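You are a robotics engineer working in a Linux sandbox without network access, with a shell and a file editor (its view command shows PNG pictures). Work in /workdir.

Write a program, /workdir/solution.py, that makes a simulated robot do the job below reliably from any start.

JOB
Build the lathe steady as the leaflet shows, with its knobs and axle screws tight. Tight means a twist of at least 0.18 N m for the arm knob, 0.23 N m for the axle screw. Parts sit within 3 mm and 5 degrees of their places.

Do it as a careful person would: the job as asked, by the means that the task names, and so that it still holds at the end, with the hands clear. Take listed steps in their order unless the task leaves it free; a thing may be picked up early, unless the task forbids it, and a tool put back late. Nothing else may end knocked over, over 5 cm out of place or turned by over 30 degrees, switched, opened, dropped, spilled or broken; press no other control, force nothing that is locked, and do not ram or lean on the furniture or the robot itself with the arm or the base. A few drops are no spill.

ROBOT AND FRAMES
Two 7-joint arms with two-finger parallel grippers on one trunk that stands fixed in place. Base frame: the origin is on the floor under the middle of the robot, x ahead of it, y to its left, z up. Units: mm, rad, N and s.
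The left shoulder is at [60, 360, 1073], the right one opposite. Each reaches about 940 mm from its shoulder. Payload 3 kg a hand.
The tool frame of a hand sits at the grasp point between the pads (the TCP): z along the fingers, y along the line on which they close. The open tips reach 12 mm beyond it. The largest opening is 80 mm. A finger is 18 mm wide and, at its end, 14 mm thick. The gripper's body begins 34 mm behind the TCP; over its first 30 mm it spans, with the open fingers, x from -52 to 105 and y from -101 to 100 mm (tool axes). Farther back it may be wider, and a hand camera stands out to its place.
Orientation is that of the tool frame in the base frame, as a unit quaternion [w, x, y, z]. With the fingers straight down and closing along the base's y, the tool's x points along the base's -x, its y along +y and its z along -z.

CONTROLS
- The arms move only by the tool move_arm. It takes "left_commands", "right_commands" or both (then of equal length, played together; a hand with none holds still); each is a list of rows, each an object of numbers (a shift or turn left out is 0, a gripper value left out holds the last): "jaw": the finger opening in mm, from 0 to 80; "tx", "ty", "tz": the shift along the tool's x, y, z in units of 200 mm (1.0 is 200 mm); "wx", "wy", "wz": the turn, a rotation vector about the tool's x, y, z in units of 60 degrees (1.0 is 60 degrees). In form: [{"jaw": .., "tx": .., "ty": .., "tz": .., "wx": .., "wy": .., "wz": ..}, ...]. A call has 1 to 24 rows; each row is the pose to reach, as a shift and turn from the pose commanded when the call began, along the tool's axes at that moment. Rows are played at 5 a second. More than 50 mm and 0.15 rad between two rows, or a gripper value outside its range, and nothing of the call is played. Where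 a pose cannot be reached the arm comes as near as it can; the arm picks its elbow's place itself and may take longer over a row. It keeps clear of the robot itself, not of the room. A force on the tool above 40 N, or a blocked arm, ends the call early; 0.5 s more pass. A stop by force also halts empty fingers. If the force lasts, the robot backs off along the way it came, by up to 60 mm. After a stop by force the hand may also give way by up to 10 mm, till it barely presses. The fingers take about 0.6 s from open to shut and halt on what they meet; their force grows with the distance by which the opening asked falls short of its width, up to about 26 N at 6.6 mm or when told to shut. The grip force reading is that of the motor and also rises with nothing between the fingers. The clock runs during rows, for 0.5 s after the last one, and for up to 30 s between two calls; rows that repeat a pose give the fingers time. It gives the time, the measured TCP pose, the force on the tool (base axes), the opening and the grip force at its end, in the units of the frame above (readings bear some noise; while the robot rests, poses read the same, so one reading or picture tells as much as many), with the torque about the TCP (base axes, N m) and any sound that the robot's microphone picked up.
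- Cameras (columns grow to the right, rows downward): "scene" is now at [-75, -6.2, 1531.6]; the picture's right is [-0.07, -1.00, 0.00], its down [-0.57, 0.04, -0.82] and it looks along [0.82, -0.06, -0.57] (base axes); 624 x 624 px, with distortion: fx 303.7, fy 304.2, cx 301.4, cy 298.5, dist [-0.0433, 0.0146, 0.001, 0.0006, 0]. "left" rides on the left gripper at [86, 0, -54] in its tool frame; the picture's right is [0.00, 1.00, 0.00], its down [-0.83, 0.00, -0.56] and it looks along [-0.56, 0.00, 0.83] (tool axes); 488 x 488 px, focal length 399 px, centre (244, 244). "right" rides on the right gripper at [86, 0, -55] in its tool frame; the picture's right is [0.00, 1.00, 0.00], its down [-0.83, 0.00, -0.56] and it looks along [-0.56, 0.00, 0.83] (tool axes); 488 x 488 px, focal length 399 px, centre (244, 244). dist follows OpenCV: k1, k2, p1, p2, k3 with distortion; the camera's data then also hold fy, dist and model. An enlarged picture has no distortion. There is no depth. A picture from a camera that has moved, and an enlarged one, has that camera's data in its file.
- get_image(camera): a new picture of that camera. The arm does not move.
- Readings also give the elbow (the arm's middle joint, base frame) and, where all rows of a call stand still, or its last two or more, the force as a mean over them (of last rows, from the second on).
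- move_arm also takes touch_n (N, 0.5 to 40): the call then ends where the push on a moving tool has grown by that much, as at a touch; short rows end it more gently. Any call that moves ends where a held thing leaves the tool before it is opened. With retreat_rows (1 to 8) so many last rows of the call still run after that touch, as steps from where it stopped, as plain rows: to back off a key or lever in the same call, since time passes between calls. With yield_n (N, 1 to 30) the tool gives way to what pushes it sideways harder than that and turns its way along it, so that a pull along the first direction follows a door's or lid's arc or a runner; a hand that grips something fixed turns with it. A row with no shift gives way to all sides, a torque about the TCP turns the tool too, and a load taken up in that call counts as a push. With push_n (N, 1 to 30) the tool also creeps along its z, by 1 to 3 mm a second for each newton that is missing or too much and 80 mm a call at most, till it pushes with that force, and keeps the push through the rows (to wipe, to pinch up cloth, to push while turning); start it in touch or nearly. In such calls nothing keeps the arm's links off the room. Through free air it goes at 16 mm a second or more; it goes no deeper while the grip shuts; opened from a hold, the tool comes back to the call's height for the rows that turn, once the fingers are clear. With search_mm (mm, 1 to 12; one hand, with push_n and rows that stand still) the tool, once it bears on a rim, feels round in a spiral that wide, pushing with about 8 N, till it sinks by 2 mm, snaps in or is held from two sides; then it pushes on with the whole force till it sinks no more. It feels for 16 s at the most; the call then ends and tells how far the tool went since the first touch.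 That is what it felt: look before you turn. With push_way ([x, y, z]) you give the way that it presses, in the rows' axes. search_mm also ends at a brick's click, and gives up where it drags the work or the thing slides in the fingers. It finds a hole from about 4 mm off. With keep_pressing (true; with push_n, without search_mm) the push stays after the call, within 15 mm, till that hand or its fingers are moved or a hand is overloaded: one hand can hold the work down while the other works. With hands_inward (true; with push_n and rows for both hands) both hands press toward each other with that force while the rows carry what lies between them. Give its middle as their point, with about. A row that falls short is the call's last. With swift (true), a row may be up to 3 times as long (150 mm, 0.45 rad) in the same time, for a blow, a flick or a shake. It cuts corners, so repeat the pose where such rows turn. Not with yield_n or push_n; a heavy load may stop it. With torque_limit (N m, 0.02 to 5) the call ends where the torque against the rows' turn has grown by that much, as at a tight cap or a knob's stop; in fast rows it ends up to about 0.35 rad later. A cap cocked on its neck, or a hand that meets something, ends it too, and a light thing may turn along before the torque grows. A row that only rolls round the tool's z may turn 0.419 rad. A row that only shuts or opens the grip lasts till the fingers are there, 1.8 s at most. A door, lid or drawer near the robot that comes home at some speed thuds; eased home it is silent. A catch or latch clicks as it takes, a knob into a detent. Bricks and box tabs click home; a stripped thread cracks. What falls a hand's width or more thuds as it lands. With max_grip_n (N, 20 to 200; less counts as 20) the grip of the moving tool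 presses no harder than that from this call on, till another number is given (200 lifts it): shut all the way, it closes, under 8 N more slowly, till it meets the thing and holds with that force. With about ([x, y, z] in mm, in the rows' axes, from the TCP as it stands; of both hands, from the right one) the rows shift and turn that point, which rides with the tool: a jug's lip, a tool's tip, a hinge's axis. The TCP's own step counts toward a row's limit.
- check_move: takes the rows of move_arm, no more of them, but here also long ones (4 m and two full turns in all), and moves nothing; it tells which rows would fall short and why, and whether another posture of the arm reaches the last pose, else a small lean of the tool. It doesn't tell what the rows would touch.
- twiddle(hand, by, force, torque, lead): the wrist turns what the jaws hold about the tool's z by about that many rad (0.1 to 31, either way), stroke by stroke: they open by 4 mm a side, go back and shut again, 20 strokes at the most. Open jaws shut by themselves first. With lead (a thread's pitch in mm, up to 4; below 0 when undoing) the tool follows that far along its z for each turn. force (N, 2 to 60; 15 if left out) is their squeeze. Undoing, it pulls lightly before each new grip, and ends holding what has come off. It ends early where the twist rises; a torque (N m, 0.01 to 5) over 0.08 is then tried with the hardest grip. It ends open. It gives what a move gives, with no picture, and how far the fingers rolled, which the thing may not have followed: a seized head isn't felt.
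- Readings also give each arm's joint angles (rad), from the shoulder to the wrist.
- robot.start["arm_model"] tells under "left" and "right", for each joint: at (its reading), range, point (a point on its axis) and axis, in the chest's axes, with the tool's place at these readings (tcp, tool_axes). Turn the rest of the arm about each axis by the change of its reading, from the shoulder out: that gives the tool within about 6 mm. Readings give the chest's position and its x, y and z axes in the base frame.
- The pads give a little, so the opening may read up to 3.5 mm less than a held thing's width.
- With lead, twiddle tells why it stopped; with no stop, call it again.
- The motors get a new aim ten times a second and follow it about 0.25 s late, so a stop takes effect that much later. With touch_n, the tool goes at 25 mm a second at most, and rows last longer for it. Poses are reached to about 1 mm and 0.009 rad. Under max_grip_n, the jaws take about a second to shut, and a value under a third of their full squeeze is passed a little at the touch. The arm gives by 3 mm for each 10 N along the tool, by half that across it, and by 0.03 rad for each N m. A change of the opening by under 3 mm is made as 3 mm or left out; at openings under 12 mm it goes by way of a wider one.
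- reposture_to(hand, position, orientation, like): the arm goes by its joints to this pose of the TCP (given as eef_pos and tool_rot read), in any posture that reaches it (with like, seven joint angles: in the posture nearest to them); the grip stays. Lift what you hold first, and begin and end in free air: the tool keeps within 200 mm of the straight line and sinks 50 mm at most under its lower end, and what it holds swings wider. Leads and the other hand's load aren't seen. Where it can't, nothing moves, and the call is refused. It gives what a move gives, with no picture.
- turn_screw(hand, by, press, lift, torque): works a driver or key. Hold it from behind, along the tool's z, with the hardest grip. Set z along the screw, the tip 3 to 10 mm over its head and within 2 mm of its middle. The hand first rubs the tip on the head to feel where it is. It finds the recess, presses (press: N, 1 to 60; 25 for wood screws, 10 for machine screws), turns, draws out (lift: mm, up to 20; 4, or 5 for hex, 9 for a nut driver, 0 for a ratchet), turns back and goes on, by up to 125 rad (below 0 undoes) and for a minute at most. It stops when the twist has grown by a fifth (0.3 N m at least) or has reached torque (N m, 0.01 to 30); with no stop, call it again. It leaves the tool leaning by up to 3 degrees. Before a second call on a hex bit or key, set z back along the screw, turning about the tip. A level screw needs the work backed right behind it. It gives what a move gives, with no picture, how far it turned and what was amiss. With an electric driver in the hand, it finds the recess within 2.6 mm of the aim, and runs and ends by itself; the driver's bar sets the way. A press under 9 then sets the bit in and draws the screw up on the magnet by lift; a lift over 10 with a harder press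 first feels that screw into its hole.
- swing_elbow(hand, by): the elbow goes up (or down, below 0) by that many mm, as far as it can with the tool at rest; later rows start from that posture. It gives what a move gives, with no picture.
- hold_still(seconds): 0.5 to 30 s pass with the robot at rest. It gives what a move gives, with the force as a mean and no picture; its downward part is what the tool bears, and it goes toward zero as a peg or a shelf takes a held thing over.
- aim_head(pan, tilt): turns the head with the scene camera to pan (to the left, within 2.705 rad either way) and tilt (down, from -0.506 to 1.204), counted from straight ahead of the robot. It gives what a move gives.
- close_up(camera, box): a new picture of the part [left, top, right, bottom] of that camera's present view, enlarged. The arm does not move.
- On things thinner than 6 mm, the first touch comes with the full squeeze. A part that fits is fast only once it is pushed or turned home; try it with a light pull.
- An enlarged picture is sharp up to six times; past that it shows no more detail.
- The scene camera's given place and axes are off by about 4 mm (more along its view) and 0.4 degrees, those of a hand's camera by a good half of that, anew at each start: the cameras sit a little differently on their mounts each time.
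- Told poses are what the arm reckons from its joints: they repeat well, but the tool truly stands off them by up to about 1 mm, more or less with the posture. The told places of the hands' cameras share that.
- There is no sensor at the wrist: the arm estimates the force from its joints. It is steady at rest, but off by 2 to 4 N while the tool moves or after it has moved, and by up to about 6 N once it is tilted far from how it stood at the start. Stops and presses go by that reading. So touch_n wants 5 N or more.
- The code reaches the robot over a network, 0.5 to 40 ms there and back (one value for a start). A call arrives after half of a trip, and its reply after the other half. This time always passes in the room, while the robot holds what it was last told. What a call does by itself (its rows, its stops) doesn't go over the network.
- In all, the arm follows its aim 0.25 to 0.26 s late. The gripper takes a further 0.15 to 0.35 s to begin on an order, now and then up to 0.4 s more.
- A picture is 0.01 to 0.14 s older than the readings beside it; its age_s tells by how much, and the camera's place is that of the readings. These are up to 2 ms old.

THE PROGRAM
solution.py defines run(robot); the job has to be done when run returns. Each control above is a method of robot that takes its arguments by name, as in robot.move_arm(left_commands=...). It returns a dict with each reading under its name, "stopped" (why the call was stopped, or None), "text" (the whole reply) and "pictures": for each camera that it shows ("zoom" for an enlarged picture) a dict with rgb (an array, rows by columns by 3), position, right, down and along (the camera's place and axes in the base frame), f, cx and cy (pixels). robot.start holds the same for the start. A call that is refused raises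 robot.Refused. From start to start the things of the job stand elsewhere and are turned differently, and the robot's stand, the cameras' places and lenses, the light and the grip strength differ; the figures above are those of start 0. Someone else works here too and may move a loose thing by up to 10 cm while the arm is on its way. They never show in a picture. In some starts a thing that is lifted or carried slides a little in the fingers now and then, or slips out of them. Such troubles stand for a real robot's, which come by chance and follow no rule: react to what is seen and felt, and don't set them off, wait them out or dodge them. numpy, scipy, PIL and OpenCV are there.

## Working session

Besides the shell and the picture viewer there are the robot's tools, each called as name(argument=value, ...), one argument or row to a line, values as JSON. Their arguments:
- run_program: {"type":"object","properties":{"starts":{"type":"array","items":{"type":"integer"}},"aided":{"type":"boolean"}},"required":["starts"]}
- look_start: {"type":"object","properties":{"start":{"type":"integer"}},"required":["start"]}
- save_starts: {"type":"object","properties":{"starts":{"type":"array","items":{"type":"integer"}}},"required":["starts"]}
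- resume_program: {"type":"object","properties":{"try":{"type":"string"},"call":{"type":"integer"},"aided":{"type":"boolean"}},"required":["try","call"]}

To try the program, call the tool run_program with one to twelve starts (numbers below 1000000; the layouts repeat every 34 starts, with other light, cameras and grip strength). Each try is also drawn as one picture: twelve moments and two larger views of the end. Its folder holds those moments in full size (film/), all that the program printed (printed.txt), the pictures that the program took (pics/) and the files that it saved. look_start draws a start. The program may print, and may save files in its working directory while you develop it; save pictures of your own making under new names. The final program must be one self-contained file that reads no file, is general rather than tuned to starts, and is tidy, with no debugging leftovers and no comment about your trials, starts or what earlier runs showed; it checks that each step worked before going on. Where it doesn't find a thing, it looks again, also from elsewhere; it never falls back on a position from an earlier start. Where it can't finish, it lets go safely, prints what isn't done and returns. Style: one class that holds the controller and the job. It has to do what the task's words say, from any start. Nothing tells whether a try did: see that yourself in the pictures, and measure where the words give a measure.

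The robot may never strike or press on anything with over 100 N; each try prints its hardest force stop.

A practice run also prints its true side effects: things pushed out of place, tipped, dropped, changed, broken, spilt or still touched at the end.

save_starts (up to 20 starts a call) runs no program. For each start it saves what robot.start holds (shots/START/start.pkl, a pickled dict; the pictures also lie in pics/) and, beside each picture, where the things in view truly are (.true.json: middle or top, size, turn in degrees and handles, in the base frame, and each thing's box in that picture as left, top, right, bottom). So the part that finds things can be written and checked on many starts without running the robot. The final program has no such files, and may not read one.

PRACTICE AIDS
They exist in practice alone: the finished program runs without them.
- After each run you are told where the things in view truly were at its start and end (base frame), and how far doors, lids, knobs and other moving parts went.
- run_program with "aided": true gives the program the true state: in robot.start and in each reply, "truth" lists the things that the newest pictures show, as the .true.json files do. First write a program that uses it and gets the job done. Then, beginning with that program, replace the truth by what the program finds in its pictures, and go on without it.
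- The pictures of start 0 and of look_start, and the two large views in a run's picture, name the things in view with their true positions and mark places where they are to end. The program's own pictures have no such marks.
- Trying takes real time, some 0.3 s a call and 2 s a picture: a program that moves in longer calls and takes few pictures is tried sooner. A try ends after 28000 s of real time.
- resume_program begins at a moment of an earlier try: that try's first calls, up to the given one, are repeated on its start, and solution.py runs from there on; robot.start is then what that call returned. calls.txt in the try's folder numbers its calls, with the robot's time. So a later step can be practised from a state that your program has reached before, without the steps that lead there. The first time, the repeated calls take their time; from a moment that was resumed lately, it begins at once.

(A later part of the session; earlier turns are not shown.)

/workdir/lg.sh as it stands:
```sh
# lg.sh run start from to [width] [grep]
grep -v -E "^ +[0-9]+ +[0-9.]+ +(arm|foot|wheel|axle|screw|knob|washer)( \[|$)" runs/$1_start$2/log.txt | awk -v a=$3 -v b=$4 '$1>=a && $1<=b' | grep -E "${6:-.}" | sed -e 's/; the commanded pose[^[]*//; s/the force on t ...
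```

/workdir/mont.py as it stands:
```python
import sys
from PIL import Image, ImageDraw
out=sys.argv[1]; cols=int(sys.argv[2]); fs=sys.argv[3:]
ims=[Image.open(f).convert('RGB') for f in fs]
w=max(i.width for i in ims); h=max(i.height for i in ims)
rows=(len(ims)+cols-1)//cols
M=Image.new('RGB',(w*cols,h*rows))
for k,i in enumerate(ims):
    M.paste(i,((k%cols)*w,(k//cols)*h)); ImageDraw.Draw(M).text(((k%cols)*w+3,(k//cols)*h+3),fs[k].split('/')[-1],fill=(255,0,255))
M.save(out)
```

```bash
cd /workdir && for s in 72 75; do echo == $s; ./lg.sh 032 $s 49 900 200 'DROP|RESULT|!!|<plan|seen key|shut|see_held' | cut -c1-200 | head -42; done
```

```text
== 72
 58 109.7 shut 19.7
 61 113.2 fit see_held d [-0.5 -1.75 -1.35] r [ 0.9 -0.6 0.2] match 0.79/188 of 
 75 132.1 shut 19.7
 77 135.3 DROP 0
 101 185.3 seen key [ 633.9 -426.3 761.8] tilt86.0>0 yaw88.2 m0.47 d [-0.26 0.19 0.08]
 101 185.3 <plan PLAN idx 0 cost 5.4 | key [ 633.9 -426.3 761.8] tilt86.0>0 yaw88.2 m0.50 | pick right [ 698.2 -426.7 773.7] yaw179 lean14>-177 g(-72, 90)[ 0. -7.4 64.9] open21 | put right [ 859.4 -44
 103 189.0 seen key [ 634.1 -426.5 761.4] tilt86.0>0 yaw88.5 m0.00 d [ 0.19 0.23 -0.37]
 103 189.0 !! pick RuntimeError('the key is not where it was') 
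 128 246.2 seen key [ 633.2 -454.8 775.3] tilt89.2>0 yaw89.5 m0.24 d [ 0.49 -1.41 9.86]
 128 246.2 <plan PLAN idx 0 cost 6.1 | key [ 635.9 -456.3 752.4] tilt78.1>1 yaw91.9 m0.50 | pick right [ 697.9 -454.5 773. ] yaw-178 lean6>175 g(-72, 90)[ 0. -7.4 64.9] open21 | put right [ 859.4 -445
 130 249.5 seen key [ 635.9 -458.2 755.6] tilt81.3>2 yaw92.0 m0.47 d [ 0.51 -1.51 0.07]
 130 249.5 <plan PLAN idx 0 cost 6.5 | key [ 636.6 -458.1 751.8] tilt79.1>2 yaw92.0 m0.50 | pick right [ 699.1 -455.8 773. ] yaw-178 lean7>-176 g(-72, 90)[ 0. -9. 65.4] open21 | put right [ 858.3 -446
 132 251.3 seen key [ 637.1 -458.1 750.4] tilt78.2>1 yaw91.9 m0.48 d [ 0.37 -0.03 -0.45]
 136 258.0 shut 0.0
 137 259.3 !! pick RuntimeError('the key is not in the fingers') 
 161 312.5 seen key [ 634.1 -456.2 777.4] tilt89.2>0 yaw89.4 m0.24 d [ 0.38 -1.73 12.01]
 161 312.5 <plan PLAN idx 0 cost 11.0 | key [ 637.1 -457.9 752.1] tilt77.8>1 yaw91.8 m0.50 | pick right [ 699.8 -457.9 774.5] yaw-173 lean26>158 g(-54, 90)[ 0. -8.9 66. ] open21 | put right [ 858.4 -4
 163 316.0 seen key [ 639.7 -458.3 748.2] tilt75.4>1 yaw91.7 m0.43 d [ 2. -0.5 -1.6]
 163 316.0 <plan PLAN idx 0 cost 12.4 | key [ 639.7 -458.3 748.2] tilt75.4>1 yaw91.7 m0.50 | pick right [ 700.8 -456.6 772.5] yaw-178 lean3>179 g(-72, 90)[ 0. -8.1 65.3] open21 | put right [ 858.9 -44
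 165 318.3 seen key [ 638.5 -458. 748.6] tilt76.2>1 yaw91.6 m0.48 d [-0.99 0.12 -0.28]
 168 323.7 !! pick RuntimeError('the hand was stopped on its way down to the key') 
 190 355.6 <plan PLAN idx 0 cost 8.6 | key [ 841.2 -442. 772.2] tilt90.9>-177 yaw-87.7 m0.52 | pick right [ 779.9 -445.4 776.9] yaw0 lean22>33 g(-72, 90)[ 0. -5.7 61.4] open21 | put right [ 860.6 -444
 193 375.4 seen key [ 840.1 -441.4 766.4] tilt87.1>-178 yaw-88.2 m0.35 d [-1.07 0.81 -2.08]
 193 375.4 <plan PLAN idx 0 cost 5.1 | key [ 837. -442.8 750.1] tilt77.0>-178 yaw-88.9 m0.52 | pick right [ 775.2 -443.8 772.7] yaw1 lean4>-5 g(-72, 90)[ 0. -8.1 65.3] open21 | put right [ 858.9 -445.
 195 377.6 seen key [ 838.4 -443. 752. ] tilt78.9>-178 yaw-88.4 m0.56 d [ 0.99 -0.73 0.02]
 199 384.4 shut 4.3
 202 391.9 fit see_held d [ 0.62 -0.27 -3.87] r [-0.4 -2.7 0.4] match 0.71/378 of 
 228 420.9 fit see_held d [-0.41 0.14 -1.2 ] r [-0.3 -0.9 -0. ] match 0.70/385 of 
 254 449.8 fit see_held d [-1.09 0.14 -3.49] r [-0.9 -2.4 0.1] match 0.73/394 of 
 280 478.1 fit see_held d [-0.64 0.03 -2.67] r [-0.6 -1.7 0.1] match 0.72/400 of 
 304 508.5 !! return_key RuntimeError('the key would not go into its block') 
 307 516.0 fit see_held d [-0.55 -0.25 -2.83] r [-0.7 -1.7 0.4] match 0.72/394 of 
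 335 572.4 seen key [ 636.3 -457.6 751. ] tilt78.0>1 yaw90.9 m0.49 d [ 0.2 -0.62 -2.45]
 335 572.4 <plan PLAN idx 0 cost 24.4 | key [ 636.3 -457.6 751. ] tilt78.0>1 yaw90.9 m0.50 | pick right [ 698.4 -455.7 773.5] yaw-179 lean6>-157 g(-72, 90)[ 0. -9. 65.4] open21 | put right [ 858.3 -44
 337 575.6 seen key [ 636.8 -458. 751.3] tilt78.5>1 yaw91.4 m0.47 d [ 0.61 -0.15 -0.22]
 337 575.6 <plan PLAN idx 0 cost 25.1 | key [ 638. -457.7 747.7] tilt76.1>1 yaw91.3 m0.50 | pick right [ 699.5 -456.3 772.7] yaw-178 lean4>-175 g(-72, 90)[ 0. -9.5 65.8] open21 | put right [ 857.9 -44
 339 577.3 seen key [ 637.2 -457.1 751.4] tilt78.1>1 yaw91.1 m0.45 d [-0.32 0.46 1.78]
 343 583.8 shut 0.0
 344 585.1 !! pick RuntimeError('the key is not in the fingers') 
 367 617.4 <plan PLAN idx 0 cost 15.0 | key [ 842.5 -443.3 768.4] tilt90.0>-178 yaw-88.9 m0.50 | pick right [ 777.3 -446.2 776.3] yaw0 lean21>32 g(-72, 90)[ 0. -8.1 65.3] open21 | put right [ 858.9 -4
 370 636.5 seen key [ 842.1 -442.2 762.4] tilt86.0>-179 yaw-89.7 m0.17 d [-0.24 1.98 -2.05]
 370 636.5 !! pick RuntimeError('the key is not where it was') 
== 75
 56 104.4 shut 19.6
 59 107.9 fit see_held d [-1.47 -0.3 -0.66] r [ 0.2 -1.1 -0. ] match 0.83/187 of 
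 73 127.5 shut 19.6
 75 130.8 DROP 0
 100 178.8 seen key [ 669.3 -377.8 776. ] tilt86.0>-46 yaw45.4 m0.34 d [-0.87 1.15 0. ]
 100 178.8 <plan PLAN idx None cost 9.9 | key [ 667.9 -376.5 776.6] tilt87.5>-46 yaw46.4 m0.51 | pick right [ 750. -439.3 804. ] yaw39 lean0>53 g(0, 0)[ 28. 2.6 103.2] open40 | put right [ 681.1 -504.
 102 192.0 seen key [ 670.5 -376.3 777.1] tilt88.7>-46 yaw45.0 m0.25 d [ 2.34 -0.14 -0.61]
 102 192.0 !! pick RuntimeError('the key is not where it was') 
 129 223.0 <plan PLAN idx None cost 15.5 | key [ 674.6 -382.4 795. ] tilt110.7>-46 yaw39.4 m0.72 | pick right [ 727.4 -466. 758.7] yaw84 lean14>84 g(-14, 0)[-18.8 4.1 103.5] open59 | put right [ 617.4
 131 254.1 seen key [ 674.1 -380.3 794.8] tilt110.0>-47 yaw38.4 m0.67 d [-0.66 1.66 0.45]
 136 262.2 shut 35.5
 137 264.0 !! pick RuntimeError('the key did not come away') 
 140 267.5 fit see_held d [-4.46 -0.24 36.77] r [ 0.1 27.1 0.1] match 0.53/67 of 22 20 26 20 23 29 31 37 16 53 48 28 23 24 24 24 24 27 25 12 18 21 22
 206 370.4 seen key [ 624.6 -415.2 778.4] tilt86.0>0 yaw92.6 m0.40 d [-0.3 -0.05 1.56]
 206 370.4 <plan PLAN idx 0 cost 14.8 | key [ 624.8 -415.2 776.5] tilt86.0>0 yaw92.5 m0.50 | pick right [ 690. -419. 789.4] yaw-173 lean37>151 g(-54, 90)[ 0. -8.9 66. ] open13 | put right [ 855.5 -343
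 208 373.8 seen key [ 622. -415.7 776.5] tilt86.0>-1 yaw91.9 m0.21 d [-2.86 -1.03 0.04]
 208 373.8 !! pick RuntimeError('the key is not where it was') 
 238 434.7 seen key [ 624.2 -440.1 768.6] tilt90.1>0 yaw89.4 m0.28 d [-0.15 -4.36 -2.78]
 238 434.7 <plan PLAN idx None cost 11.7 | key [ 623.9 -440. 768.4] tilt86.0>0 yaw95.1 m0.50 | pick right [ 725.5 -427.4 800. ] yaw97 lean7>97 g(-7, 0)[ 28. 2.6 103.4] open42 | put right [ 676.6 -500.
 240 445.8 seen key [ 624.2 -441. 774.4] tilt89.3>0 yaw91.3 m0.31 d [ 0.38 -0.2 2.7 ]
 245 453.8 shut 21.6
 248 458.1 fit see_held d [15.2 0.11 -7.63] r [-4.2 10.5 -7. ] match 0.78/358 of 
 253 466.6 <plan PLAN idx 0 cost 6.5 | key [ 574.3 -525.2 746.4] tilt86.0>0 yaw90.3 m0.50 | pick right [ 638.1 -525. 756.6] yaw178 lean14>-163 g(-72, 90)[ 0. -5.7 64.4] open21 | put right [ 857.7 -341
 256 472.6 seen key [ 574.5 -526. 748.2] tilt89.1>0 yaw90.1 m0.55 d [ 0.27 -0.48 -1.27]
 260 479.2 shut 4.3
 264 491.6 fit see_held d [14.1 -0.06 23.16] r [ 0.9 23.5 -0.5] match 0.26/128 of 18 15 19 15 13 16 20 15 15 26 25 16 14 13 11 14 15 9 7 15 10 13 9
 290 522.9 fit see_held d [20.86 -0.05 32.78] r [ 0.4 30.1 -0.2] match 0.25/136 of 16 14 17 20 12 13 16 16 15 17 25 17 14 12 9 13 13 9 6 15 9 13 12
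 316 554.1 fit see_held d [21.99 -0.1 34.72] r [ 0.5 31.2 -0.2] match 0.22/139 of 15 16 17 18 14 15 14 17 16 18 22 16 15 13 13 12 12 9 5 13 8 10 10
 342 584.7 fit see_held d [22.15 0.03 32.26] r [-0.1 30.5 0. ] match 0.19/136 of 14 15 18 17 13 11 14 16 17 15 19 13 13 10 9 14 8 7 7 14 9 12 11
 366 613.9 !! return_key RuntimeError('the key would not go into its block') 
 370 626.4 fit see_held d [ 7.69 0.28 16.39] r [ 0.3 9.8 -0.5] match 0.26/326 of 21 21 17 15 16 20 26 9 11 23 21 11 10 15 23 11 9 13 11 12 10 9 8
 401 666.2 <plan PLAN idx 0 cost 12.7 | key [ 575.2 -526. 741.7] tilt86.0>0 yaw-89.8 m0.70 | pick right [ 639.4 -525.7 753.6] yaw-179 lean14>179 g(-72, 90)[ 0. -7.4 64.9] open21 | put right [ 856.5 -3
 403 692.9 seen key [ 575. -528. 741.7] tilt86.0>0 yaw-89.5 m0.81 d [-0.22 -1.71 0.04]
 407 699.1 shut 4.5
 411 711.7 fit see_held d [ 0.54 -0.11 -1.42] r [-0.2 0.1 0.2] match 0.79/344 of 
 437 741.4 fit see_held d [-0.14 0.14 -0.27] r [-0. -0.3 -0.1] match 0.80/353 of 
 463 772.0 fit see_held d [-0.02 -0.05 -0.18] r [-0. -0.2 0.1] match 0.81/354 of 
 489 801.6 fit see_held d [-0.07 0.13 -0.26] r [-0. -0.2 -0.1] match 0.82/353 of 
 513 830.5 !! return_key RuntimeError('the key would not go into its block') 
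 517 843.0 fit see_held d [ 0.08 -0.17 0.62] r [0.1 0.3 0.1] match 0.80/355 of 
 548 882.9 <plan PLAN idx 0 cost 18.7 | key [ 574. -528.2 751.3] tilt90.5>0 yaw-89.4 m0.69 | pick right [ 638.9 -527.4 758.2] yaw-179 lean18>-178 g(-72, 90)[ 0. -7.4 64.9] open21 | put right [ 856.5 -
 550 905.3 seen key [ 572.2 -528.3 751.5] tilt92.1>0 yaw-89.5 m0.40 d [-1.78 -0.23 -1.42]
```

```bash
cd /workdir && ls runs/032_start72/f01[0-9]*pick.jpg | head; python3 mont.py pics/m.png 4 runs/032_start72/f0101_pick.jpg runs/032_start72/f0132_pick.jpg runs/032_start72/f0195_pick.jpg runs/032_start72/f0202_see_held.jpg runs/032_start72/f0203_return_key.jpg runs/032_start75/f0100_pick.jpg runs/032_start75/f0206_pick.jpg runs/032_start75/f0256_pick.jpg runs/032_start75/f0264_see_held.jpg runs/032_start75/f0411_see_held.jpg runs/032_start75/f0412_return_key.jpg runs/032_start74/f0167_return_key.jpg;  ./lg.sh 032 75 408 440 200 | cut -c1-200 | head -24
```

```text
runs/032_start72/f0101_pick.jpg
runs/032_start72/f0103_pick.jpg
runs/032_start72/f0128_pick.jpg
runs/032_start72/f0130_pick.jpg
runs/032_start72/f0132_pick.jpg
runs/032_start72/f0161_pick.jpg
runs/032_start72/f0163_pick.jpg
runs/032_start72/f0165_pick.jpg
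runs/032_start72/f0193_pick.jpg
runs/032_start72/f0195_pick.jpg
 408 701.4 <pick True 
 408 701.4 >return_key right [ 856.5 -342.6 816.1] yaw-134 lean71>45 g(-72, 90)[ 0. -7.4 64.9] open21
 411 711.7 fit see_held d [ 0.54 -0.11 -1.42] r [-0.2 0.1 0.2] match 0.79/344 of 
 412 711.7 fit return_key d [-0.3 0.04 -0. ] r [-0. -0. -0.] match 0.74/12
 415 715.9 * {'touch_n': 6.0} [ 857.7 -341.7 856.5] yaw-134 lean71>45 F [-0.7, 0.2, -0.1] Tz -0.21 w 4.5 row 6: TOUCH
 415 715.9 lower right off [ 0.57 -0.1 41.35] rot 0.3 F [-0.7, 0.2, -0.1] str 646
 418 719.3 * {'touch_n': 6.0} [ 858.2 -340.4 856.4] yaw-134 lean72>45 F [-0.4, 0.7, 0.2] Tz -0.28 w 4.5 row 5: TOUCH
 418 719.3 lower right off [ 0.3 0.41 41.25] rot 0.3 F [-0.4, 0.7, 0.2] str 647
 421 723.0 * {'touch_n': 6.0} [ 856.7 -342.9 856.8] yaw-134 lean71>45 F [0.1, 0.0, -1.3] Tz -0.21 w 4.5 row 6: TOUCH
 421 723.0 lower right off [ 0.34 -0.51 41.65] rot 0.4 F [0.1, 0.0, -1.3] str 646
 424 726.5 * {'touch_n': 6.0} [ 856.9 -340.6 856.8] yaw-134 lean72>45 F [-1.3, 1.0, 0.1] Tz -0.38 w 4.5 row 6: TOUCH
 424 726.5 lower right off [ 0.56 0.24 41.65] rot 0.5 F [-1.3, 1.0, 0.1] str 646
 427 730.0 * {'touch_n': 6.0} [ 858.3 -342.4 856.7] yaw-134 lean72>45 F [-1.0, -0.1, -1.0] Tz -0.24 w 4.5 row 6: TOUCH
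 427 730.0 lower right off [ 0.38 -0.03 41.55] rot 0.2 F [-1.0, -0.1, -1.0] str 647
 430 733.9 * {'touch_n': 6.0} [ 858.9 -340.4 856.7] yaw-134 lean71>45 F [-0.9, 0.4, -0.4] Tz -0.25 w 4.5 row 6: TOUCH
 430 733.9 lower right off [ 0.24 -0.37 41.55] rot 0.3 F [-0.9, 0.4, -0.4] str 648
 433 737.5 * {'touch_n': 6.0} [ 855.9 -343.4 856.8] yaw-134 lean72>45 F [-1.8, 1.0, 0.1] Tz -0.29 w 4.5 row 6: TOUCH
 433 737.5 lower right off [ 0.3 -0.22 41.65] rot 0.3 F [-1.8, 1.0, 0.1] str 645
 437 741.4 fit see_held d [-0.14 0.14 -0.27] r [-0. -0.3 -0.1] match 0.80/353 of 
 438 741.4 fit return_key d [-0.65 0.52 -0. ] r [ 0. -0. -0.] match 0.50/14
```

View /workdir/pics/m.png

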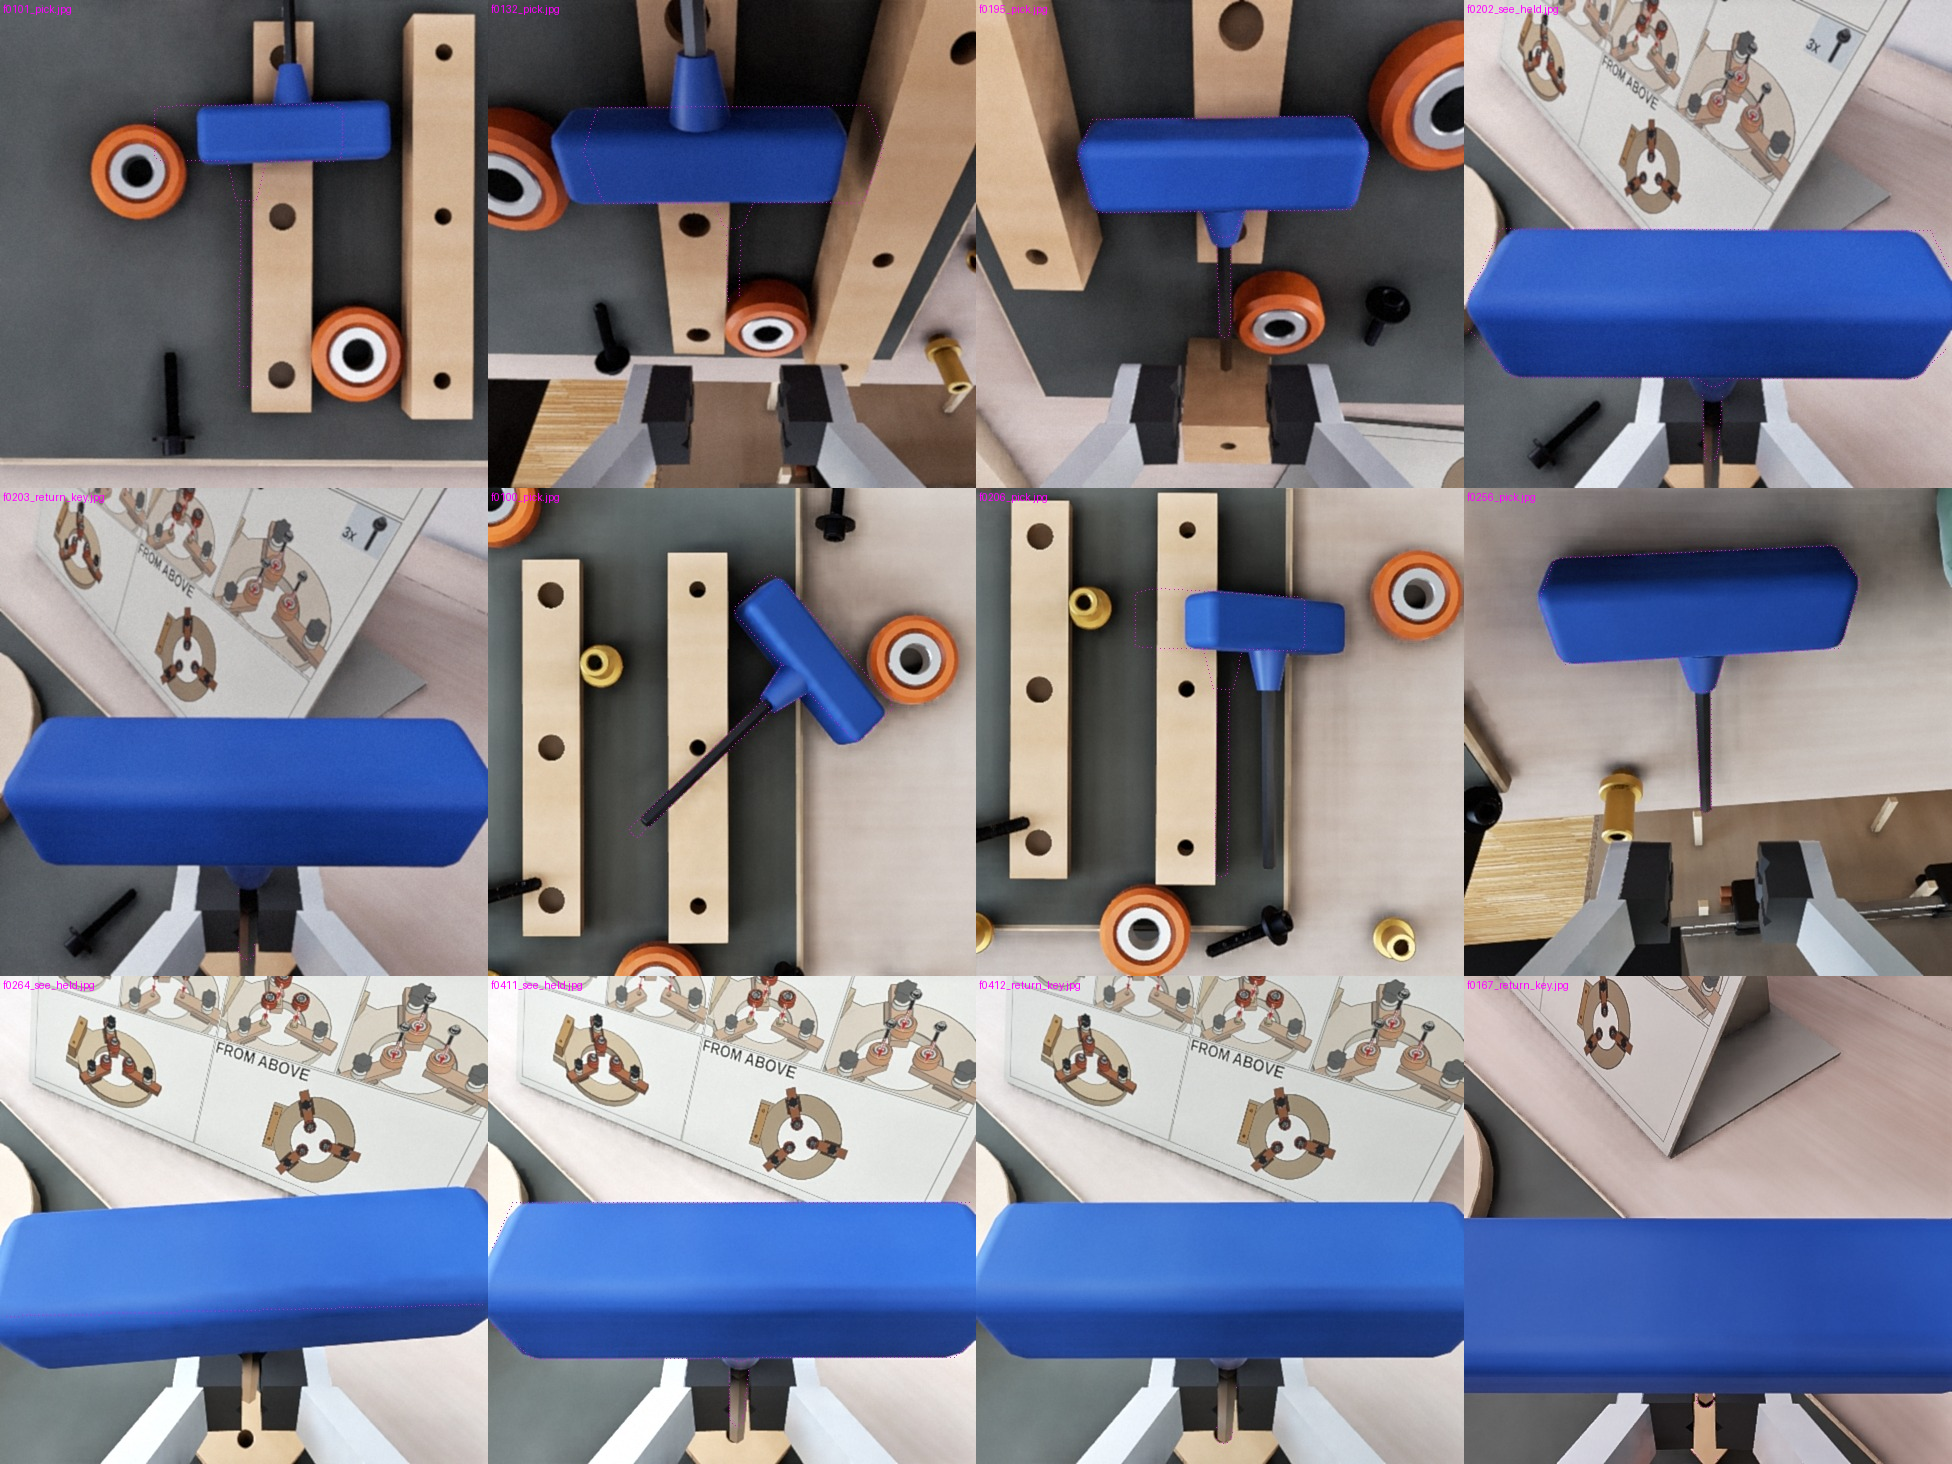

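```bash
cd /workdir && cat src/e_find.py
```

```text
# ---------------------------------------------------------------- finding things

def plan_view(shot, image, middle, span, step):
    """A square of the level through middle, seen from straight above (rows along x), and its points."""
    ticks = np.arange(-span, span + 1, step)
    points = middle + np.stack([*np.meshgrid(ticks, ticks, indexing="ij"), np.zeros((len(ticks),) * 2)], -1)
    return sample(image, project(shot, points)), points


def find_ring(shot, layers, level):
    """The fit of the ring, which is sought as a bright band between a dark bore and a dark surround."""
    grey = cv2.GaussianBlur(shot.image.mean(-1), (0, 0), 1.5 * scale_at(shot, unproject(shot, shot.centre, level)))
    grey = np.minimum(grey, np.percentile(grey, 70))
    view, points = plan_view(shot, grey, unproject(shot, shot.centre, level + RING_TOP), 330, 3)
    radius = np.hypot(*np.meshgrid(*[np.arange(-141, 142, 3)] * 2))
    bands = [(radius > low) & (radius < high) for low, high in ((69, 122), (45, 62), (130, 142))]
    pattern = sum(weight * band / band.sum() for weight, band in zip((2, -1, -1), bands))
    centre = points.reshape(-1, 3)[cv2.filter2D(view, -1, pattern).argmax()] - UP * RING_TOP
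    ring = fit([shot], [layer(MODELS["ring"].solids[0])], pose(centre), [8, 8, 5, 0, 0, 0], 10).pose
    bright = np.array([[x, y, RING_TOP] for x in (-132, -144) for y in np.linspace(-62, 62, 6)])
    dim = np.vstack([bright * [0, 1, 1] - [160, 0, 0], [[-130, 80, RING_TOP], [-130, -80, RING_TOP]],
                     *[solid.cloud[4:] * 0.7 + solid.frame[:3, 3] * 0.3 for solid in MODELS["ring"].layers[1].solids]])
    frames = [ring @ level_pose((0, 0, 0), yaw) for yaw in deg(np.arange(0, 360, 2))]
    merit = [np.subtract(*[sample(grey, project(shot, apply(frame, spots))[None]).mean() for spots in (bright, dim)])
             for frame in frames]
    return best_of(fit([shot], layers, frames[(np.argmax(merit) + third) % 180], [3, 3, 4, 0, 0, 0.05], 5)
                   for third in (0, 60, 120))


COUNTS = {"arm": 3, "foot": 1, "wheel": 3, "axle": 3, "screw": 3, "knob": 3, "washer": 3, "key": 1}
BARS, DISCS, PINS = ("arm", "foot"), ("washer", "wheel"), ("screw", "key")
SLACK, SURE = 0.6, {kind: 0.65 if kind in BARS + DISCS else 0.5 for kind in COUNTS}
REST_TILTS = {"arm": [0], "foot": [0], "washer": [0, 90], "wheel": [0, 90], "knob": [0, 53, 90, 180],
              "axle": [0, 99], "screw": [80], "key": [86]}


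def greenness(logs):
    return logs[..., 1] - (logs[..., 0] + logs[..., 2]) / 2


def tones(shot, ground, level):
    """Log colours, freed of exposure and cast so that the mat, which lies at `level`, reads zero."""
    logs = np.log(cv2.GaussianBlur(shot.image, (0, 0), 1) + 4)
    grid = np.stack(np.meshgrid(*[np.linspace(4, side - 5, 30) for side in shot.size]), -1)
    points, colours = unproject(shot, grid, level), sample(logs, grid)
    heights = height_at(ground, points)
    usable = in_view(shot, points) & (np.abs(heights - level) < 35) & (greenness(colours) < 0.15)
    offsets = colours - np.where(np.abs(heights - level)[..., None] < 1, 0, [0.74, 0.65, 0.63])
    return logs - np.median(offsets[usable if usable.any() else ...].reshape(-1, 3), 0).astype(np.float32)


def likeness(kind, logs):
    """How well colours (see tones) suit a kind of part, from 0 to 1."""
    light, warmth, green = logs.mean(-1), logs[..., 0] - logs[..., 2], greenness(logs)
    if kind in ("knob", "screw"):
        dark = ramp(-light - 5 * green, 0.1, 0.7) if kind == "knob" else ramp(-light, 0.3, 2.0)
        return dark * (1 - ramp(warmth, 0.25, 0.5)) * (1 - ramp(green, 0.1, 0.2))
    if kind == "key":
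        return ramp(-warmth, 0.5, 0.9)
    if kind == "washer":
        return ramp(light - 2.5 * warmth, 0.25, 0.75) * (1 - ramp(green, 0.1, 0.2))
    if kind in BARS:
        return ramp(warmth, 0.2, 0.32) * (0.5 + 0.5 * ramp((green - 0.03 * warmth) * (1 if kind == "foot" else -1), -0.02, 0.02))
    return ramp(warmth, 0.3, 0.55) * (0.2 + 0.8 * ramp((green - 0.13 * warmth) * (1 if kind == "axle" else -1), -0.03, 0.03))


def colour_share(kind, shots, frame):
    """How much of a part's place has the part's colour, in the picture where that is most."""
    solids = MODELS[kind].layers[-1].solids
    points = apply(frame, np.vstack([0.8 * skin(solid)[::3] + 0.2 * solid.frame[:3, 3] for solid in solids]))
    shares = [likeness(kind, sample(shot.tones, project(shot, points)[None])[0][in_sight(shot, points)]) for shot in shots]
    return float(max(share.sum() / max(len(share), 0.3 * len(points)) for share in shares))


def bush_evidence(shots, frame):
    """How much more brass than other colour there is where a knob in this pose would show its bush."""
    bush, head = MODELS["knob"].solids[:2]
    points, total = 0.85 * skin(bush) + 0.15 * bush.frame[:3, 3], 0.0
    for shot in shots:
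        rays = apply(inverse(frame), shot.frame[:3, 3]) - points
        crossings = points + rays * (2 * bush.half[2] - points[:, 2:]) / rays[:, 2:]
        bare = apply(frame, points[(rays[:, 2] < 0) | (np.hypot(*crossings[:, :2].T) > head.half[0] + 3)])
        bare = bare[in_sight(shot, bare)]
        if len(bare):
            colours = sample(shot.tones, project(shot, bare)[None])[0]
            total += (ramp(colours[:, 0] - colours[:, 2], 0.3, 0.55) - 0.3).sum()
    return total


def flipped(frame, height):
    """A pose turned upside down about a point on its z axis."""
    return frame @ pose(UP * 2 * height, turn([np.pi, 0, 0]))


def centred(kind, centre, rotation):
    return pose(centre - rotation @ MODELS[kind].middle, rotation)


def centre_of(thing):
    return apply(thing.pose, MODELS[thing.kind].middle)


def tilt_of(frame):
    return angle_between(frame[:3, 2], UP)


def terrain(heights):
    """A height map with a narrowed and a widened copy, which allow for errors beside steps."""
    return Bag(exact=heights, narrow=-widen(-heights, 2), wide=widen(heights, 2))


def lowered(kind, frame, ground):
    """The frame moved up or down till the part touches the ground."""
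    return shifted(frame, -UP * headroom(ground.narrow, frame, MODELS[kind].skin))


def overhang(kind, frame, ground):
    """How far a part's middle lies outside the points that bear it."""
    points = apply(frame, MODELS[kind].skin)
    borne = points[points[:, 2] - height_at(ground.wide, points) < 2, :2]
    if len(borne) < 2:
        return np.inf
    middle = apply(frame, MODELS[kind].middle)[:2]
    return max(0.0, -cv2.pointPolygonTest(cv2.convexHull((borne - middle).astype(np.float32)), (0, 0), True))


def attitudes(kind, tilts, step):
    """Rotations of a part with these tilts, about every so many degrees around."""
    found = []
    for tilt in tilts:
        span = 360 if tilt % 180 or kind in BARS else 60 if kind == "knob" else 1
        spin = turn(UP * deg({"knob": 30, "key": 90}.get(kind, 0)))
        found += [turn(UP * yaw) @ turn([0, deg(tilt), 0]) @ spin for yaw in deg(np.arange(0, span, step))]
    return found


def levelled(kind, frame):
    """The frame turned to the nearest tilt that the part can have on level ground."""
    if kind in DISCS and frame[2, 2] < 0:
        frame = flipped(frame, MODELS[kind].middle[2])
    tilt = deg(min(REST_TILTS[kind], key=lambda rest: abs(deg(rest) - tilt_of(frame))))
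    axis = heading(bearing(frame[:3, 2])) * np.sin(tilt) + UP * np.cos(tilt)
    return turned(frame, swing(frame[:3, 2], axis), apply(frame, MODELS[kind].middle))


def grounded(kind, frame, shots, ground):
    """The frame moved along the line of sight till the part touches the ground."""
    ray = np.mean([shot.frame[:3, 3] for shot in shots], 0) - apply(frame, MODELS[kind].middle)
    frames = np.array([shifted(frame, ray / ray[2] * rise) for rise in np.arange(-14, 14.1, 1.0)])
    return lowered(kind, frames[np.abs(headroom(ground.narrow, frames, MODELS[kind].skin)).argmin()], ground)


def examine(kind, shots, frame, ground, reach):
    """Fits a loose part near a pose, as lying flat and as leaning, and gives the likelier with its merit."""
    shape, tip = MODELS[kind], 0.08 if kind in BARS else 0.3
    first = fit(shots, shape.layers, frame, [reach, reach, 2, tip, tip, 0.3], reach, shape.middle, SLACK)
    if kind == "knob":  # its outline hardly tells on which side the bush is
        first.pose = max(first.pose, flipped(first.pose, shape.solids[1].frame[2, 3]), key=lambda side: bush_evidence(shots, side))
    things = [Bag(kind=kind, pose=first.pose, flat=False, merit=0.0)]
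    for flat, start in ((True, levelled(kind, first.pose)), (False, first.pose)) if first.match > 0.3 else ():
        doubt = [2, 2, 0.05, 0, 0, 0.1] if flat else [2, 2, 0.3, tip / 2, tip / 2, 0.1]
        found = fit(shots, shape.layers, grounded(kind, start, shots, ground), doubt, 2.5, shape.middle, SLACK)
        merit = found.match * min(1.0, found.seen / 25) * ramp(colour_share(kind, shots, found.pose), 0.05, 0.5)
        merit -= 0.06 * (not flat) + 0.05 * min(4.0, overhang(kind, found.pose, ground))
        things.append(Bag(kind=kind, pose=found.pose, flat=flat, merit=float(merit)))
    return max(things, key=lambda thing: thing.merit)


def identify(kind, shots, centre, rotations, ground):
    """The best fit of a part around a place. If no given rotation serves well, other attitudes are tried."""
    def best(frames, *rivals):
        fits = [examine(kind, shots, lowered(kind, frame, ground), ground, 10 if kind in BARS else 6) for frame in frames]
        return max([*rivals, *fits], key=lambda thing: thing.merit)

    thing = best([centred(kind, centre, rotation) for rotation in rotations])
    if kind in (*BARS, "screw") and 0.2 < thing.merit < 0.9:
        length = thing.pose[:3, 2] * 8 if kind == "screw" else thing.pose[:3, 0] * 14
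        thing = best([shifted(thing.pose, length * steps) for steps in (-2, -1, 1, 2)], thing)
    if thing.flat and thing.merit > (0.85 if kind in BARS else 0.68) or colour_share(kind, shots, thing.pose) < 0.15:
        return thing
    if kind in (*BARS, "key"):
        tips = np.array([[0.3, 0, 0], [0, 0.1, 0]] if kind in BARS else [[0.2, 0, 0], [0.4, 0, 0], [0, 0, 0.4]])
        return best([turned(thing.pose, thing.pose[:3, :3] @ tip, centre_of(thing)) for tip in (*tips, *-tips)], thing)
    tilts = {"screw": (55, 85, 115), "axle": (45, 80, 115), "knob": (25, 55, 90)}.get(kind, (25, 55))
    return best([centred(kind, centre, rotation) for rotation in attitudes(kind, tilts, 45)], thing)


def stencil(kind, rotation, step):
    """A filter that answers to a part's outline as seen from above."""
    half = int((70 if kind in (*BARS, "key") else 32) / step)
    frame, body = centred(kind, np.zeros(3), rotation), np.zeros((2 * half + 1,) * 2, np.uint8)
    for solid in MODELS[kind].solids:
        paint(body, apply(frame, solid.cloud)[:, 1::-1] / step + half)
    around = cv2.dilate(body, np.ones((7, 7), np.uint8)).astype(np.float32) - body
    if kind in DISCS and rotation[2, 2] > 0.9:
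        cv2.circle(body, (half, half), int((3 if kind == "washer" else 10) / step), 0, -1)
    return (body / body.sum() - around / around.sum()).astype(np.float32)


def mosaic(shots, level):
    """The tones of pictures that were taken from one place, as seen from above on a level."""
    middle = np.mean([unproject(shot, (shot.size - 1) / 2, level) for shot in shots], 0)
    view = None
    for shot in shots:
        colours, points = plan_view(shot, shot.tones, middle, 250, 2)
        seen = in_view(shot, points, -4)
        view = view or Bag(tones=colours, points=points, seen=seen, step=2, eye=shot.frame[:3, 3])
        view.tones[seen], view.seen = colours[seen], view.seen | seen
    return view


def footprint(solids, view, margin):
    """The mask of solids in a view from above."""
    mask, level = np.zeros(view.seen.shape, np.uint8), view.points[0, 0, 2]
    for solid in solids:
        points = view.eye + (solid.cloud - view.eye) * (level - view.eye[2]) / (solid.cloud[:, 2:] - view.eye[2])
        paint(mask, (points - view.points[0, 0])[:, 1::-1] / view.step)
    return widen(mask, int(np.ceil(margin / view.step))) > 0


def sightings(kind, view, ground, known, count):
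    """Places that look like a part: (strength, centre, likely rotations). `known` solids are left out."""
    rotations = attitudes(kind, REST_TILTS[kind], 10 if kind in BARS else 15)
    rise = height_at(ground.wide, view.points) - view.points[..., 2]
    vacant = view.seen & ~footprint(known, view, 2) & (rise > -25)
    evidence = (likeness(kind, view.tones) * vacant).astype(np.float32)
    answers = np.array([cv2.filter2D(evidence, -1, stencil(kind, rotation, view.step)) for rotation in rotations])
    best = answers.max(0) * (vacant & (rise < 60))
    for _ in range(count):
        peak = np.unravel_index(best.argmax(), best.shape)
        order = np.argsort(-answers[(slice(None), *peak)])
        chosen = [*order[:2], *[index for index in order if rotations[index][2, 2] > 0.9][:1]]
        centre = view.points[peak]
        lift = height_at(ground.narrow, centre) + (6 if kind in PINS else MODELS[kind].middle[2]) - centre[2]
        yield best[peak], centre + (view.eye - centre) * lift / (view.eye - centre)[2], [rotations[i] for i in set(chosen)]
        best[np.linalg.norm(view.points - centre, axis=-1) < (40 if kind in BARS else 14)] = 0


def facing(shots, point):
    """The shots that show some of the surroundings of a point."""
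    return [shot for shot in shots if (np.abs(project(shot, point) - shot.size / 2) < shot.size / 2 + 25).all()]


def overlap(first, second):
    """Whether two fits claim the same room."""
    near = np.linalg.norm(centre_of(first) - centre_of(second))
    return near < (25 if first.kind in BARS else 7 if "screw" in (first.kind, second.kind) else 15)


def disproved(thing, phantoms):
    """Whether a find is like one that a closer look has not borne out."""
    return any(other.kind == thing.kind and thing.merit < min(other.merit + 0.1, 0.75)
               and np.linalg.norm(centre_of(thing) - centre_of(other)) < 20 for other in phantoms)


def find_parts(kind, wanted, shots, views, ground, known, phantoms):
    """The best `wanted` loose parts of a kind."""
    found, tried = [], []
    places = [place for view in views for place in sightings(kind, view, ground, known, wanted + 6)]
    for strength, centre, rotations in sorted(places, key=lambda place: -place[0]):
        sure = [centre_of(thing) for thing in found if thing.merit > SURE[kind]]
        if strength < 0.08 or len(tried) > wanted + 12 or len(sure) >= wanted:
            break
        if all(np.hypot(*(centre - spot)[:2]) > 8 for spot in tried + sure) and facing(shots, centre):
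            tried.append(centre)
            thing = identify(kind, facing(shots, centre), centre, rotations, ground)
            rivals = [other.merit for other in found if overlap(thing, other)]
            if thing.merit > max([0.3, *rivals]) and not disproved(thing, phantoms):
                found = [other for other in found if not overlap(thing, other)] + [thing]
    return sorted(found, key=lambda thing: -thing.merit)[:wanted]


def key_stand(board, yaw):
    """The pose of the key, upright in its block."""
    return level_pose(apply(board, KEY_BLOCK - UP * KEY_DEPTH), yaw)


def fit_key(shots, board, frame):
    """The fit of the key, which can lean and turn in its block, from about this pose."""
    def settled(start):
        for reach in (6, 4, 2):
            found = fit(shots, MODELS["key"].layers, start, [0.4, 0.4, 0.5, 0.04, 0.04, 0.2], reach, UP * 22, slack)
            start = found.pose
        return found

    screen = build_up(np.zeros(MAP_SIZE, np.float32), [placed(board, MODELS["board"].solids[-1])])
    shots, slack = [changed(shot, screen=screen) for shot in shots], SLACK * (len(shots) > 1)
    found, yaws = settled(frame), bearing(frame[:3, 0]) + deg(np.arange(-85, 86, 5))
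    return found if found.match > 0.7 else best_of([found, *(settled(key_stand(board, yaw)) for yaw in yaws)])


def cloth_solids(view):
    """Blocks that stand for a green cloth in a view from above."""
    green = cv2.erode((view.seen & (greenness(view.tones) > 0.2) & (likeness("axle", view.tones) < 0.1)).astype(np.uint8),
                      np.ones((5, 5), np.uint8))
    return [block(14, 14, 0, point[2] + 15, point[:2]) for point in view.points[::4, ::4][green[::4, ::4] > 0]]


def table_heights(board):
    """Height map of the table around the board, with the leaflet that leans behind that and the planks beside it."""
    leaflet = [block(200, 700, 0, 30 + 2.4 * depth, (300 + depth, -30)) for depth in range(0, 130, 5)]
    planks = [block(200, 220, 0, 10, (256, y)) for y in (-561, 561)]
    solids = [block(900, 1350, -50, -BOARD_TOP, (255, 0)), *leaflet, *planks]
    return build_up(np.zeros(MAP_SIZE, np.float32), [placed(board, solid) for solid in solids])


def bench_heights(table, board):
    """Height map of the table with the board on it."""
    solids = [block(310, 800, -BOARD_TOP, 0), *MODELS["board"].solids[1:]]
    return build_up(table, [placed(board, solid) for solid in solids])


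def fit_board(shots, frame):
    return fit(shots, MODELS["board"].layers, frame, [8, 8, 0, 0, 0, 0.02], 10, slack=SLACK).pose


def solids_of(things):
    return [placed(thing.pose, solid) for thing in things for solid in MODELS[thing.kind].solids]
```

```bash
cd /workdir && for d in runs/02[5-9]_* runs/03[01]_*; do echo "$d: $(grep -c '<pick True' $d/log.txt) picks; $(grep -E '!!.*(not in the fingers|left the|leaves)' $d/log.txt | awk '{print $1"@"$2" "$6}' | tr '\n' ' ')"; done; tail -n 12 runs/031_start37/printed.txt
```

```text
runs/025_start12: 26 picks; 
runs/025_start14: 30 picks; 
runs/025_start15: 17 picks; 
runs/025_start16: 26 picks; 
runs/026_start1: 10 picks; 
runs/026_start18: 8 picks; 
runs/026_start3: 9 picks; 
runs/026_start5: 8 picks; 
runs/027_start1: 21 picks; 
runs/027_start11: 15 picks; 
runs/027_start17: 28 picks; 
runs/027_start18: 25 picks; 129@235.6 arm 
runs/028_start0: 0 picks; 
runs/028_start1: 0 picks; 
runs/028_start11: 0 picks; 
runs/028_start18: 0 picks; 
runs/029_start34: 29 picks; 835@1573.4 screw 
runs/029_start36: 3 picks; 119@221.8 arm 154@277.3 arm 199@355.9 arm 
runs/029_start38: 28 picks; 
runs/029_start40: 31 picks; 
runs/030_start35: 28 picks; 
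runs/030_start41: 24 picks; 
runs/030_start43: 29 picks; 324@587.5 left 327@593.8 knob 461@854.5 knob 
runs/030_start70: 23 picks; 153@273.1 arm 
runs/031_start37: 30 picks; 
runs/031_start39: 28 picks; 
runs/031_start42: 29 picks; 
runs/031_start44: 26 picks; 805@1545.5 right 
Setback: the arm is not where it was
The lathe steady is built.
```

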